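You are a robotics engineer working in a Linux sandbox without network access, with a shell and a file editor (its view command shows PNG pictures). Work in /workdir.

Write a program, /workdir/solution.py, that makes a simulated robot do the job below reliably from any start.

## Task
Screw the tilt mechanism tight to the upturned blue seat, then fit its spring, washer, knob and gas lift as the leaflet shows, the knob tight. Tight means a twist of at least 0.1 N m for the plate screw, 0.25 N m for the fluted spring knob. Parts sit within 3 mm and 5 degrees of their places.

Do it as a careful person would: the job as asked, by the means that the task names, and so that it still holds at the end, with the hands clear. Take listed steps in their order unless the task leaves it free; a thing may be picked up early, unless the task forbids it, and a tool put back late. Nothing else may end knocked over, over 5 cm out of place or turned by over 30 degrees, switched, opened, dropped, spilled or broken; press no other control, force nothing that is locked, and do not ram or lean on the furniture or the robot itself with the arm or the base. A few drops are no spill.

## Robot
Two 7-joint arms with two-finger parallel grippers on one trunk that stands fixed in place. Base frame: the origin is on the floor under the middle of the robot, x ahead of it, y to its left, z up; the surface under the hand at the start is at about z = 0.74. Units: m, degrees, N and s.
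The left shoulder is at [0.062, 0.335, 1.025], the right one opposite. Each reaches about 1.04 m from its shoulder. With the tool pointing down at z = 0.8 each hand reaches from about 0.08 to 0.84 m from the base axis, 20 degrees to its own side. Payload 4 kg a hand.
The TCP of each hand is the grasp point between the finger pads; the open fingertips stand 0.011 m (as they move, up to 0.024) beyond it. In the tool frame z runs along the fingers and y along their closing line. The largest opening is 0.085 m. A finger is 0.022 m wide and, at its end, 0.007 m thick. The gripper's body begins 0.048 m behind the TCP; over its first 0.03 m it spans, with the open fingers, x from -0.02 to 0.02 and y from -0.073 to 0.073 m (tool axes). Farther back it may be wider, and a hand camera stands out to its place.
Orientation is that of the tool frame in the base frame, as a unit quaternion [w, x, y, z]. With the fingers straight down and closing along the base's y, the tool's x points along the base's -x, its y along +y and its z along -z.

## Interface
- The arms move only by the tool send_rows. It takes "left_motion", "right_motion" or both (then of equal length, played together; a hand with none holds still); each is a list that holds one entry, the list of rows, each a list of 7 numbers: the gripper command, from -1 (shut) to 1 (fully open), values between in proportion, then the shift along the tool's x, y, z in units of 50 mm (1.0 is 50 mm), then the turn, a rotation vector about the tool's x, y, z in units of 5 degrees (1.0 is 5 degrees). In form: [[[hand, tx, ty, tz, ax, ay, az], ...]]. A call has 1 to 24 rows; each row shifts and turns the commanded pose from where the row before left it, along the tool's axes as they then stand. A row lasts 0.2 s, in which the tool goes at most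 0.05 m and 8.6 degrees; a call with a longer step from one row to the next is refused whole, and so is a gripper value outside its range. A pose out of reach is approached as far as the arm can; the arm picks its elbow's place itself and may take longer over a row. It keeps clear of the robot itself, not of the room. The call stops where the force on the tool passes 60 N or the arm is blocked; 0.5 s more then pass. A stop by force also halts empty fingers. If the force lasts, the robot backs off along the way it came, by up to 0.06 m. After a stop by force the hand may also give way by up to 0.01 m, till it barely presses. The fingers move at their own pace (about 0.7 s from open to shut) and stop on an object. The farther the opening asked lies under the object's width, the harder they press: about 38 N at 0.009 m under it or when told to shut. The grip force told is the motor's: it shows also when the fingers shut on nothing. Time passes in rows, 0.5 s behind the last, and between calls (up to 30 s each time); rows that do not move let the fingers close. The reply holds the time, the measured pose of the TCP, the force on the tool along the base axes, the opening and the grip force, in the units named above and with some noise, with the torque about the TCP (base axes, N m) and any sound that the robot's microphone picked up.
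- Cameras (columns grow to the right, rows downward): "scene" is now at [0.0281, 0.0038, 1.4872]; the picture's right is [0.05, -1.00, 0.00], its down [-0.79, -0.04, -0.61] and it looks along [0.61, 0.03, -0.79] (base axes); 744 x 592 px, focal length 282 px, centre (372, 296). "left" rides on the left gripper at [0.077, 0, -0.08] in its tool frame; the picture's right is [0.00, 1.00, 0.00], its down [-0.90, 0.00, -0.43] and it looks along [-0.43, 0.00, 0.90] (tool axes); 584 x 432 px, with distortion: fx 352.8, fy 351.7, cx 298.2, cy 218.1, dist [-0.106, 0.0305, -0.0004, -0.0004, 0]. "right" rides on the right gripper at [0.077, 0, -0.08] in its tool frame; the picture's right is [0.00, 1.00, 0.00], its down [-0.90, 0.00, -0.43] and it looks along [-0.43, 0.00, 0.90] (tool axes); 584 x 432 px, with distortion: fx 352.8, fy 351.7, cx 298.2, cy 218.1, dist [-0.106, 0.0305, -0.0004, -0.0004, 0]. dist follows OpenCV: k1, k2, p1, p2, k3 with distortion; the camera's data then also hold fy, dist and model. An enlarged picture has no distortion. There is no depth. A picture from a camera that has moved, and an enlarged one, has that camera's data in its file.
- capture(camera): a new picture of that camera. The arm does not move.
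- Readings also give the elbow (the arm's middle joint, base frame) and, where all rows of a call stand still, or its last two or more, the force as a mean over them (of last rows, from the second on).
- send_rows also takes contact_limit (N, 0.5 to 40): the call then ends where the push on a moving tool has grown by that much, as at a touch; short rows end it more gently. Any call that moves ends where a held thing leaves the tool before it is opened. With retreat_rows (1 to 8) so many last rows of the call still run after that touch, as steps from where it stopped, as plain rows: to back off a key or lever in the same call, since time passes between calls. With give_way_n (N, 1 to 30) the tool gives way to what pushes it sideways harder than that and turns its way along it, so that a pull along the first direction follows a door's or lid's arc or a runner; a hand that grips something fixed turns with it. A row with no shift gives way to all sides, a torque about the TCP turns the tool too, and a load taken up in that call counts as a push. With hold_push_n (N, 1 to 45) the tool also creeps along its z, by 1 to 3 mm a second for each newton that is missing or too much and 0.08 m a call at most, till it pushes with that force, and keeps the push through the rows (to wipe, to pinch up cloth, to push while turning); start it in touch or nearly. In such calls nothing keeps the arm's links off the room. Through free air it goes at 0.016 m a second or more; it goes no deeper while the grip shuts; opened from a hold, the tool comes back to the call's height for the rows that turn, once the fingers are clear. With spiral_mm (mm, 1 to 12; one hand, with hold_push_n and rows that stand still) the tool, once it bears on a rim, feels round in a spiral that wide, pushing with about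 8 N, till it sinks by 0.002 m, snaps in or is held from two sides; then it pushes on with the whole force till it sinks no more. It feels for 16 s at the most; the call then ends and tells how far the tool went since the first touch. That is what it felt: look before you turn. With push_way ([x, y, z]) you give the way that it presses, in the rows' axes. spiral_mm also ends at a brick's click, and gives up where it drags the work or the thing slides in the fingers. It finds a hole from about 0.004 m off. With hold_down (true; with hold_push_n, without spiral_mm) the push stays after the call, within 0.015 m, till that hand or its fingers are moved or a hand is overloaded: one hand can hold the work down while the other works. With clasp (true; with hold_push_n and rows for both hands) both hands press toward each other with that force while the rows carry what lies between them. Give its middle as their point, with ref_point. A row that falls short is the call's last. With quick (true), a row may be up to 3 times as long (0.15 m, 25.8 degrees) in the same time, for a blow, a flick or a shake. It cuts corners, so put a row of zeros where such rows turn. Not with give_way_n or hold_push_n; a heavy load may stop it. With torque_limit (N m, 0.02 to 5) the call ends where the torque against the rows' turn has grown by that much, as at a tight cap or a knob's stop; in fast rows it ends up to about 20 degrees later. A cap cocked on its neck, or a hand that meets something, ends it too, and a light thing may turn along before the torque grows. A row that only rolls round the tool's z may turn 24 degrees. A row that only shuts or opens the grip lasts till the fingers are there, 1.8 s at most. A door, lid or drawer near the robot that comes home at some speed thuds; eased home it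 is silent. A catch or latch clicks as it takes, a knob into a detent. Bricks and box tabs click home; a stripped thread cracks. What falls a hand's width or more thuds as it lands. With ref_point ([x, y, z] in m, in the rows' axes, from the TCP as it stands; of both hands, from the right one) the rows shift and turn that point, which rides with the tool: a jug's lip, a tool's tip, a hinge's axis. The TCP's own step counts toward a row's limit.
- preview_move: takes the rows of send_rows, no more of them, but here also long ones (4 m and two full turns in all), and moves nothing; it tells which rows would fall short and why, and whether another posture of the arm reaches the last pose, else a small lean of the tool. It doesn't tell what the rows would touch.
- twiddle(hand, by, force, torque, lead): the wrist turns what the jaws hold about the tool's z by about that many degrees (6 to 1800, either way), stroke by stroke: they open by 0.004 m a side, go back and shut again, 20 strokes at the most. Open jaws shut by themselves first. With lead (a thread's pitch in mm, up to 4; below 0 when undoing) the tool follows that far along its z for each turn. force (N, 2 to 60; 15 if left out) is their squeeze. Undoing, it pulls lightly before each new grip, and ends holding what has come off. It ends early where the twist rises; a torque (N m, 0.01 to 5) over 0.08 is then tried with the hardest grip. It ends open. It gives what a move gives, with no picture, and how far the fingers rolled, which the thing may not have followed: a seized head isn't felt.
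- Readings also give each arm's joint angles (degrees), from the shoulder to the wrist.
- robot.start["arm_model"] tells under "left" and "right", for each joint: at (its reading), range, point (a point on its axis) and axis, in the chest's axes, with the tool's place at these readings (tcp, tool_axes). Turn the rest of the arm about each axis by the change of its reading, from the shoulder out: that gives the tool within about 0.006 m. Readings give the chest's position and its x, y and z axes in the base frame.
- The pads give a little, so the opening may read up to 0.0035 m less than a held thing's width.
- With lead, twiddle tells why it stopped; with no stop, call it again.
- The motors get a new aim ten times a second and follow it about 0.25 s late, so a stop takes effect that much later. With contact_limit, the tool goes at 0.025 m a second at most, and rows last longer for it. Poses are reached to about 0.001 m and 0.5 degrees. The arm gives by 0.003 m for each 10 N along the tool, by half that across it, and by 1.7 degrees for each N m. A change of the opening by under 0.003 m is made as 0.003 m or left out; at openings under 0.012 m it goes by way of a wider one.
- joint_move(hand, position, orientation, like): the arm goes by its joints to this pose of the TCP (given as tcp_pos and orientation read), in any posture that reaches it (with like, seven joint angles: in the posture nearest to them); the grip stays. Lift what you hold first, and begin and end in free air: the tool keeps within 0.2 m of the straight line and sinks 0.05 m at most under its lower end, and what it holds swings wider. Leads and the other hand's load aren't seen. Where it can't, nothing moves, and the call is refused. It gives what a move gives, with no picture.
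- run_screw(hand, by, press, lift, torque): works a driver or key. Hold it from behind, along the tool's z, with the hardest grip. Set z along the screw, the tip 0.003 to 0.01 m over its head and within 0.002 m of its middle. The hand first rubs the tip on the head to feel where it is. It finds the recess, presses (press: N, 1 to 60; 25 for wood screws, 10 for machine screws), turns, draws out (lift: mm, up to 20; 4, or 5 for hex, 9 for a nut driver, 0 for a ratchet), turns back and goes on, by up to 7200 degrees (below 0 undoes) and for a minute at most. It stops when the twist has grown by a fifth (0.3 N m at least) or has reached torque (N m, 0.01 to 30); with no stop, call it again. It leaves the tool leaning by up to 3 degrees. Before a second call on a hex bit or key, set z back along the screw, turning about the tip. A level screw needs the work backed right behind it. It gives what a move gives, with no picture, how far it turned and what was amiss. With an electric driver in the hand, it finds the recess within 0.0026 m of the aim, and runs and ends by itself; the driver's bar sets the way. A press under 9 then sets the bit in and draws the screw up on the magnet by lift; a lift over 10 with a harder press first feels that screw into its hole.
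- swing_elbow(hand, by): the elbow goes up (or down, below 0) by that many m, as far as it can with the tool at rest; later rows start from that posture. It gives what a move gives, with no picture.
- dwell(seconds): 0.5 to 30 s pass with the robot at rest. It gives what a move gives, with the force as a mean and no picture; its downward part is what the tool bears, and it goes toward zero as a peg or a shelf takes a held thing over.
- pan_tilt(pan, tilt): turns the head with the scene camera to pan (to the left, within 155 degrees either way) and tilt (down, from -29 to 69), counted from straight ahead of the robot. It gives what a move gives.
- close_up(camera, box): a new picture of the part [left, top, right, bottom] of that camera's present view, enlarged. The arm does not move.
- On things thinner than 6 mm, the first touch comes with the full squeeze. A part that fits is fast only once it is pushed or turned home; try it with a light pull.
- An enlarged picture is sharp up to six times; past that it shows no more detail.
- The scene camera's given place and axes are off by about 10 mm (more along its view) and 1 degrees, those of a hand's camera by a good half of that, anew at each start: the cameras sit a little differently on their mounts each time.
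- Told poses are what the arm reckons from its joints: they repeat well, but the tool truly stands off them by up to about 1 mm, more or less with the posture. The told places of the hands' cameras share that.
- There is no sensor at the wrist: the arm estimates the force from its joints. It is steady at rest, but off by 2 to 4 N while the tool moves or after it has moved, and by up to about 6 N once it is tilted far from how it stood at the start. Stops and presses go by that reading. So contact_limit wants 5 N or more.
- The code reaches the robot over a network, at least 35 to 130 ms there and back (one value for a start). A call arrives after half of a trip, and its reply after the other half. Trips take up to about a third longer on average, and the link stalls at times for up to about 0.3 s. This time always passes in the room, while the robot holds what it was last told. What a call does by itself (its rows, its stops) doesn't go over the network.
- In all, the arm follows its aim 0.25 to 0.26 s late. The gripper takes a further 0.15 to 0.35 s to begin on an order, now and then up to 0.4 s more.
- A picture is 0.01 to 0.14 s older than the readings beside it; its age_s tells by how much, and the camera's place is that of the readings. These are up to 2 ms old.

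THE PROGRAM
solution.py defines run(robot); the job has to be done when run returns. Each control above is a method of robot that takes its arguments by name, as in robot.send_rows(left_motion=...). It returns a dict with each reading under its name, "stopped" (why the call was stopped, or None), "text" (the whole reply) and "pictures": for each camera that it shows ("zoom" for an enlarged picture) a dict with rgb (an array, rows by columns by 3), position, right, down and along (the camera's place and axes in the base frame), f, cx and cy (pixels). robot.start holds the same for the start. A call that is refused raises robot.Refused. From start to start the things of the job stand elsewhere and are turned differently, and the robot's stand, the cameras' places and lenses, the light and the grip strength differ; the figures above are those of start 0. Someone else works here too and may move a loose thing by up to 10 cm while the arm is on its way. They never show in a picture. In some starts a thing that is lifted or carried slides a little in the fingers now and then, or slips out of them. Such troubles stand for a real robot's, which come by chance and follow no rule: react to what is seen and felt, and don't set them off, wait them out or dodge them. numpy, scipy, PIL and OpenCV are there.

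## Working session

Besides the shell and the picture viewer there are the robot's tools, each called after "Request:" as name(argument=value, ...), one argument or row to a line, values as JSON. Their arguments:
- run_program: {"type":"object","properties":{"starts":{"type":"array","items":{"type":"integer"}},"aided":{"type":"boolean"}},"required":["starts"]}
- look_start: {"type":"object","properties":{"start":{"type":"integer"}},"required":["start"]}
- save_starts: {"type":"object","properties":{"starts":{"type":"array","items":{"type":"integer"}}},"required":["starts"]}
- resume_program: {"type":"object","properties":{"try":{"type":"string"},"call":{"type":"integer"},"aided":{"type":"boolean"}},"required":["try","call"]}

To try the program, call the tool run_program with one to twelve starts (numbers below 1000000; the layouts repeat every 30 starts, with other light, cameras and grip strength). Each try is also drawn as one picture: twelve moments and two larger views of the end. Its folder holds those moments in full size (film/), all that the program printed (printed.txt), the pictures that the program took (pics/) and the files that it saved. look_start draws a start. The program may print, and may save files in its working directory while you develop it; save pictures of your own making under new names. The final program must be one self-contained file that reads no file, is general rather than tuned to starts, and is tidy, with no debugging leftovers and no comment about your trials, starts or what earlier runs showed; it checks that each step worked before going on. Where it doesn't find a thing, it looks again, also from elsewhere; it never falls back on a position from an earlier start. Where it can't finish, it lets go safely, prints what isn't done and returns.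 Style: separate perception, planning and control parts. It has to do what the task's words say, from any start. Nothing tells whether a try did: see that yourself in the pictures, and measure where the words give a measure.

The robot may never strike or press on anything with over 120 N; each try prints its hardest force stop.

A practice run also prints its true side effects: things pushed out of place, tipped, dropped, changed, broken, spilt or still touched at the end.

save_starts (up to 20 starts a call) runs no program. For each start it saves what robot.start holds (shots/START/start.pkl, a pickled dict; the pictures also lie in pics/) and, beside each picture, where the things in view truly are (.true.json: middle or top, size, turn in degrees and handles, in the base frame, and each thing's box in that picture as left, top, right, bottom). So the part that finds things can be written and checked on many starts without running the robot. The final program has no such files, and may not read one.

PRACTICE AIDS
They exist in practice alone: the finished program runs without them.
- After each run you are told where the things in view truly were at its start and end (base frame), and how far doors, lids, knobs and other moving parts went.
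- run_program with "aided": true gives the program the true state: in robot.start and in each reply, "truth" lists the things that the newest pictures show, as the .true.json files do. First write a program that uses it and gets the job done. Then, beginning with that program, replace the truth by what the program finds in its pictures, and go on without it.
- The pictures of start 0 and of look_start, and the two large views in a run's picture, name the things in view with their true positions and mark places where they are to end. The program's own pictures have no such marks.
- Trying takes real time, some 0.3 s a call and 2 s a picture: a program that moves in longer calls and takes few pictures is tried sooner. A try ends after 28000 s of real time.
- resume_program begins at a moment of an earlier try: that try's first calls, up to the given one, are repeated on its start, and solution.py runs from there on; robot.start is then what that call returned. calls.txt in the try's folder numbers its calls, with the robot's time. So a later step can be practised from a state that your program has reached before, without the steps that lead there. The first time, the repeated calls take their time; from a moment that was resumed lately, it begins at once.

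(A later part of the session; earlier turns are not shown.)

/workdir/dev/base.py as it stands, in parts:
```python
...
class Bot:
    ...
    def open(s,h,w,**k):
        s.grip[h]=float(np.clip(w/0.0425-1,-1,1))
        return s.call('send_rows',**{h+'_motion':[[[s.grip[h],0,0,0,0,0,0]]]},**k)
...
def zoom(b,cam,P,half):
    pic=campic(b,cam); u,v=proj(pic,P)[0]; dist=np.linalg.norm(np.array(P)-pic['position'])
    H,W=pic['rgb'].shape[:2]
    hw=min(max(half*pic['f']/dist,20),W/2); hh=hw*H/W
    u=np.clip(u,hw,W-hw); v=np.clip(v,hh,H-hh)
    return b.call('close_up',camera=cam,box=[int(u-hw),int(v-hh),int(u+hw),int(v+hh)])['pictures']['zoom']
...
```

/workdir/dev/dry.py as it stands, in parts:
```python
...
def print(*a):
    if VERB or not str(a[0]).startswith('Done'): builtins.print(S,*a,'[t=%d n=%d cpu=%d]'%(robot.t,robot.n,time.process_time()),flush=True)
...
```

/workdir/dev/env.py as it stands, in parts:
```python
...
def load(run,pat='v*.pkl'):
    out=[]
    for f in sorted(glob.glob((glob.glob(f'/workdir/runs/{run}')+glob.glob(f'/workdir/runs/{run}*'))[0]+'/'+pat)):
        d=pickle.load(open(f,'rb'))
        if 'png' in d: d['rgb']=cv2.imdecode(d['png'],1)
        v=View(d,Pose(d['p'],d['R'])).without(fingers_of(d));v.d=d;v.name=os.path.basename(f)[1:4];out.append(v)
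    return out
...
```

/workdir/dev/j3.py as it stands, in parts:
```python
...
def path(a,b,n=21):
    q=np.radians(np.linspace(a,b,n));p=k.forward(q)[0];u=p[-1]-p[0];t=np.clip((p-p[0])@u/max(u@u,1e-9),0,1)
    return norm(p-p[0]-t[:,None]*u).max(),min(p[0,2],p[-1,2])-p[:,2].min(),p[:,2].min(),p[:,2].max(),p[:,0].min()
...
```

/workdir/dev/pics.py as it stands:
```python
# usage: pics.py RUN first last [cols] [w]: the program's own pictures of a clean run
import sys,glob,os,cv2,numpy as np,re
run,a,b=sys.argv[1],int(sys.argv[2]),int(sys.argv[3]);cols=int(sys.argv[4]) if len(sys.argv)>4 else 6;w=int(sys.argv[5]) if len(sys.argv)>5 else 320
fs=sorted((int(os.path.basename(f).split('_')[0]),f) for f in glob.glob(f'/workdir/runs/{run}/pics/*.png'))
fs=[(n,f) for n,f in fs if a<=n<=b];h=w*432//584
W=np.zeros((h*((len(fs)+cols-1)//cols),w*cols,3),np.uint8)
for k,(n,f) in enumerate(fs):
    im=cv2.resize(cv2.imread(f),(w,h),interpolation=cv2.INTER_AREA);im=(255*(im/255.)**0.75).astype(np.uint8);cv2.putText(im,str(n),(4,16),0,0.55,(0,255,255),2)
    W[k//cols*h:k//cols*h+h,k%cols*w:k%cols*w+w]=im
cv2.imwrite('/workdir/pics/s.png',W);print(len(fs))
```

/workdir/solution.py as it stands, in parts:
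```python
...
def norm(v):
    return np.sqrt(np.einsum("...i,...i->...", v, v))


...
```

View /workdir/pics/s.png

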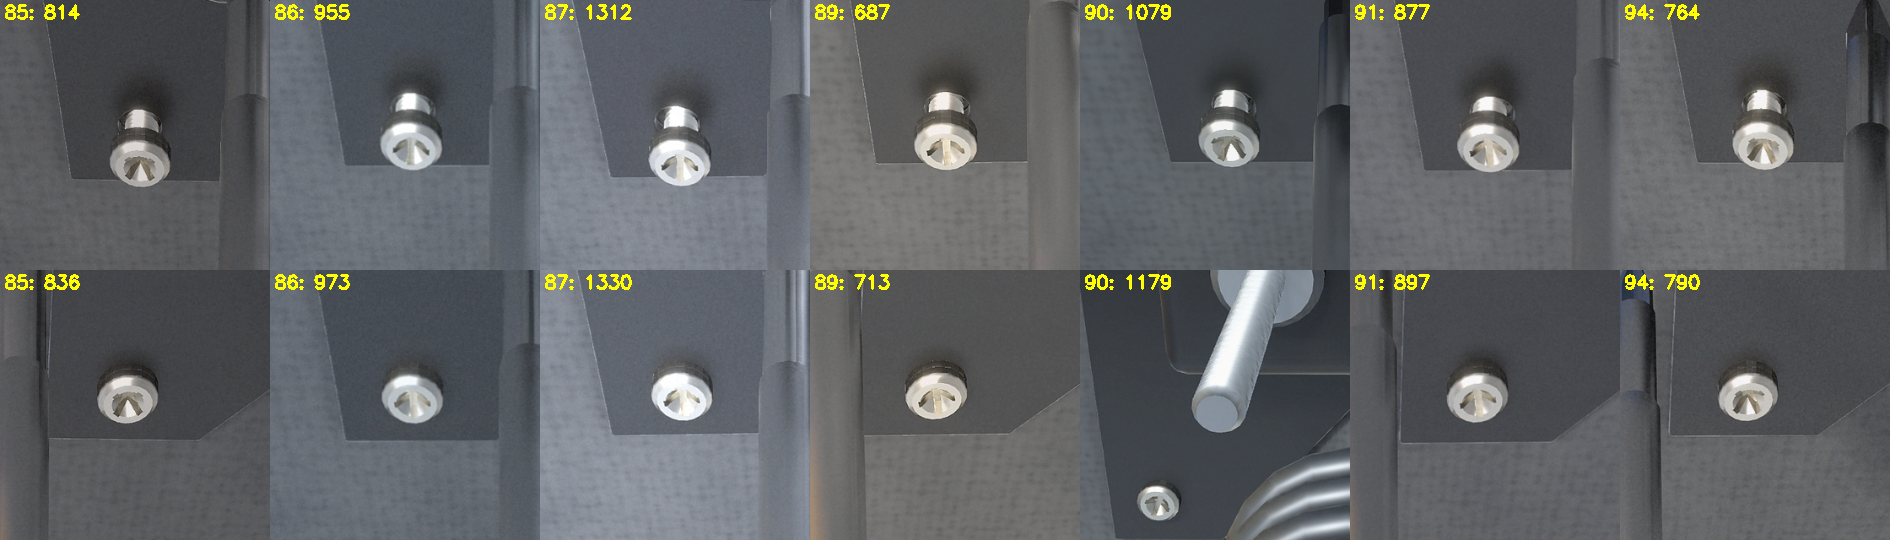

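```bash
cd /workdir && python3 - <<'EOF'
import numpy as np,glob,json,os
seat={92:(.649,.031),94:(.648,.104),95:(.648,.105),88:(.648,.105)}
for s,(x,y) in seat.items():
    out=[]
    for dx,dy in ((.072,-.088),(-.072,-.088),(.05,.087),(-.05,.087)):
        P=np.array([x+dx,y+dy,.80]);hits=[]
        for f in sorted(glob.glob(f'runs/058_start{s}/pics/*zoom.json'),key=lambda f:int(os.path.basename(f).split('_')[0])):
            d=json.load(open(f));v=P-d['position'];z=v@d['along']
            if z<=0: continue
            u,w=d['cx']+d['f']*(v@d['right'])/z,d['cy']+d['f']*(v@d['down'])/z
            if abs(u-292)<130 and abs(w-216)<130 and d['f']/z>4000 and np.linalg.norm(v)>0.19: hits.append(int(os.path.basename(f)[:-10]))
        out.append(hits)
    print(s,out)
EOF
md5sum solution.py runs/058_start96/solution.py; grep -nE "open\(|pickle|truth|aided|imwrite|TODO|debug|start [0-9]|trial" solution.py; grep -n "#" solution.py | grep -v "# ====\|# ----"; grep -c "print(" solution.py; ls runs/058_start92/pics | sed 's/_.*//' | sort -nu | tail -60 | tr '\n' ' '
```

```text
92 [[841, 843, 845, 862, 864, 866, 882, 884], [814, 816, 818, 833, 835], [743, 745, 747, 803, 808], [893, 895, 911, 913]]
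94 [[764, 766, 788, 790, 894], [738, 740, 756, 758], [481, 483, 701, 706, 726, 732], [794, 796, 816, 818, 820, 837, 839]]
95 [[490, 492, 1005, 1007, 1028, 1030, 1046, 1048, 1145, 1234, 1250], [950, 952, 968, 970], [379, 381, 913, 918, 939, 944], [1053, 1055, 1069, 1071]]
88 [[780, 782, 784, 799, 801], [753, 755, 757, 772, 774], [716, 722, 742, 747], [807, 809, 811, 825, 827]]
0915ddbf63181a703100fc004507105d  solution.py
0915ddbf63181a703100fc004507105d  runs/058_start96/solution.py
13:# Geometry
137:# A shape is an array with a row for each of its solids: middle, axes, half sizes and the
138:# radius of the upright edges. Solids are entered in mm.
226:# The hand and the things, as shapes
259:# Perception
392:# An outline is an array with a row for each sample of a model's edges: its place, the edge's
393:# direction, and the way toward the lighter side (zeros where either side may be lighter).
724:# The tall things once they have fallen over; their marks are counted from the middle of the body.
735:# How many there are of each small part, and how deep the tall things stand in their holders.
738:# What stands round the things that are looked for, each in that thing's frame.
744:# Where a small thing may be laid down: the middle and the half sizes of a patch in each frame.
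1140:# Planning
1476:# The driver is held low enough for its tip to be seen, the heavy gas lift high enough to hang.
1702:# Control
2288:# The job
2292:# The scores by colour that call for a closer look at once, and for want of anything better.
2294:# For each kind, the least evidence of edges that convinces.
2296:# Heights in the mechanism's frame at which the feet of the parts come to rest on the stud.
2299:# A fit that breaks down on a bad picture is a mishap like any other.
6
950 962 964 965 982 984 989 1003 1005 1006 1021 1023 1031 1043 1045 1053 1057 1062 1065 1074 1076 1077 1126 1130 1134 1136 1145 1147 1148 1200 1204 1214 1216 1217 1239 1244 1249 1251 1259 1261 1265 1267 1269 1275 1289 1291 1292 1308 1310 1423 1425 1435 1437 1442 1449 1454 1456 1457 1478 1480 
```

```bash
cd /workdir && python3 dev/pics.py 058_start92 1200 1310 6 310
```

```text
20
```

View /workdir/pics/s.png

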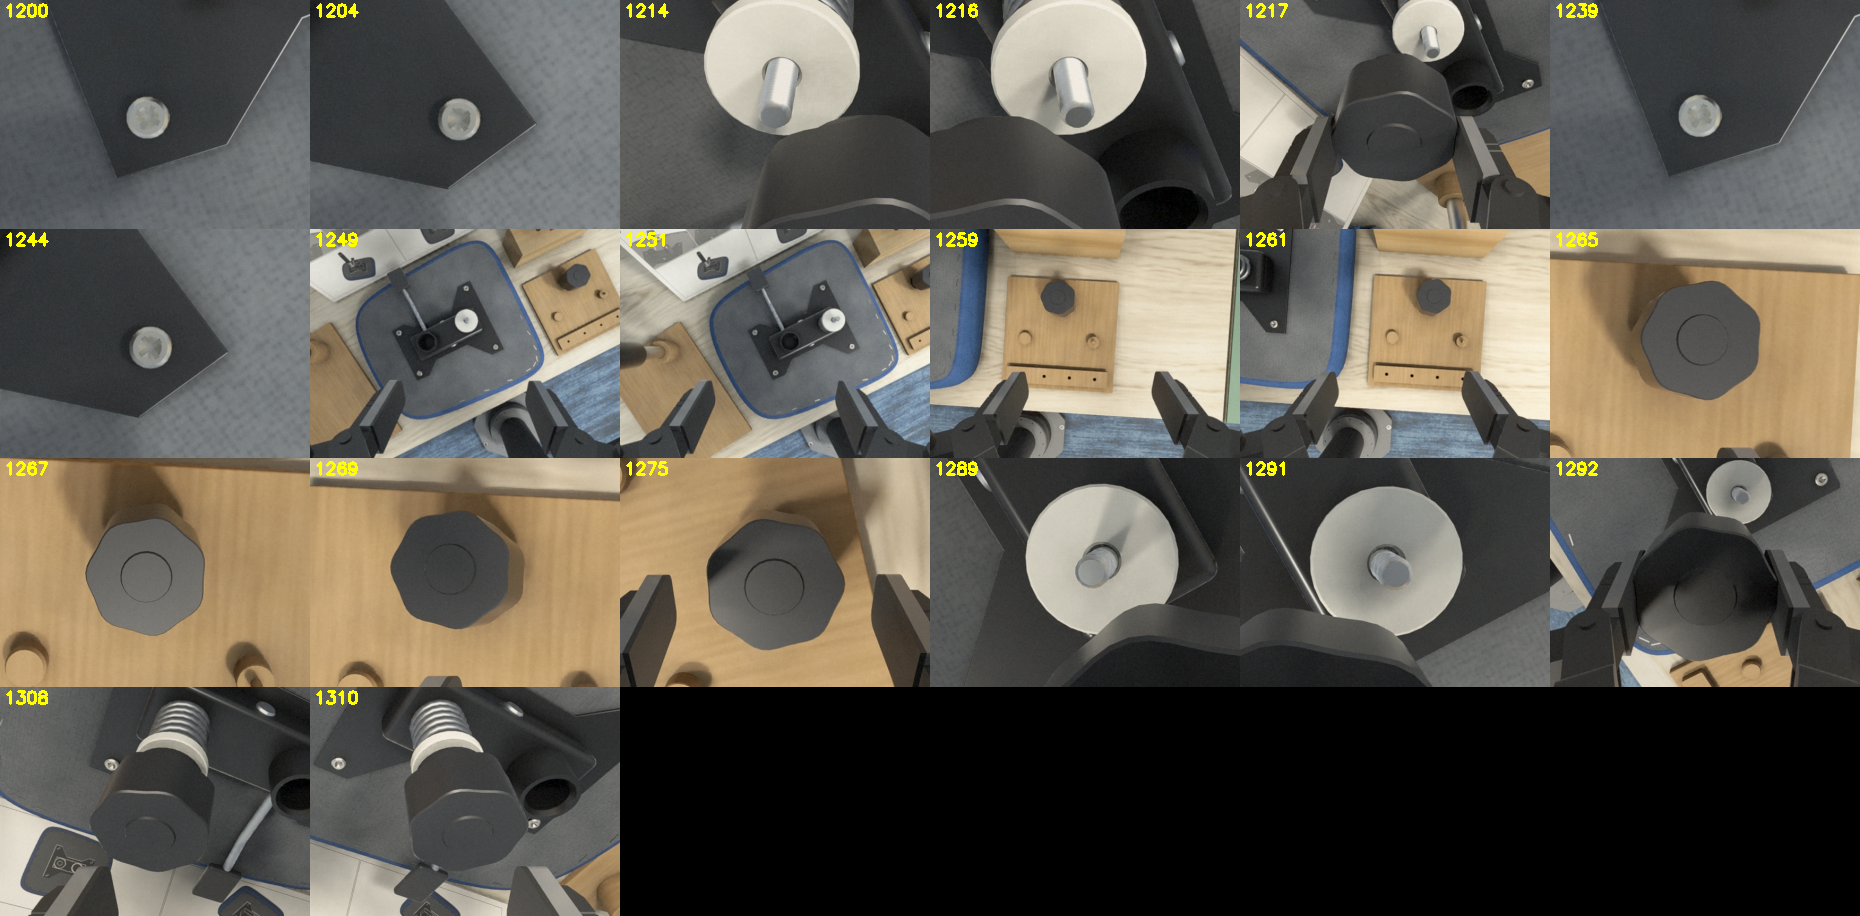

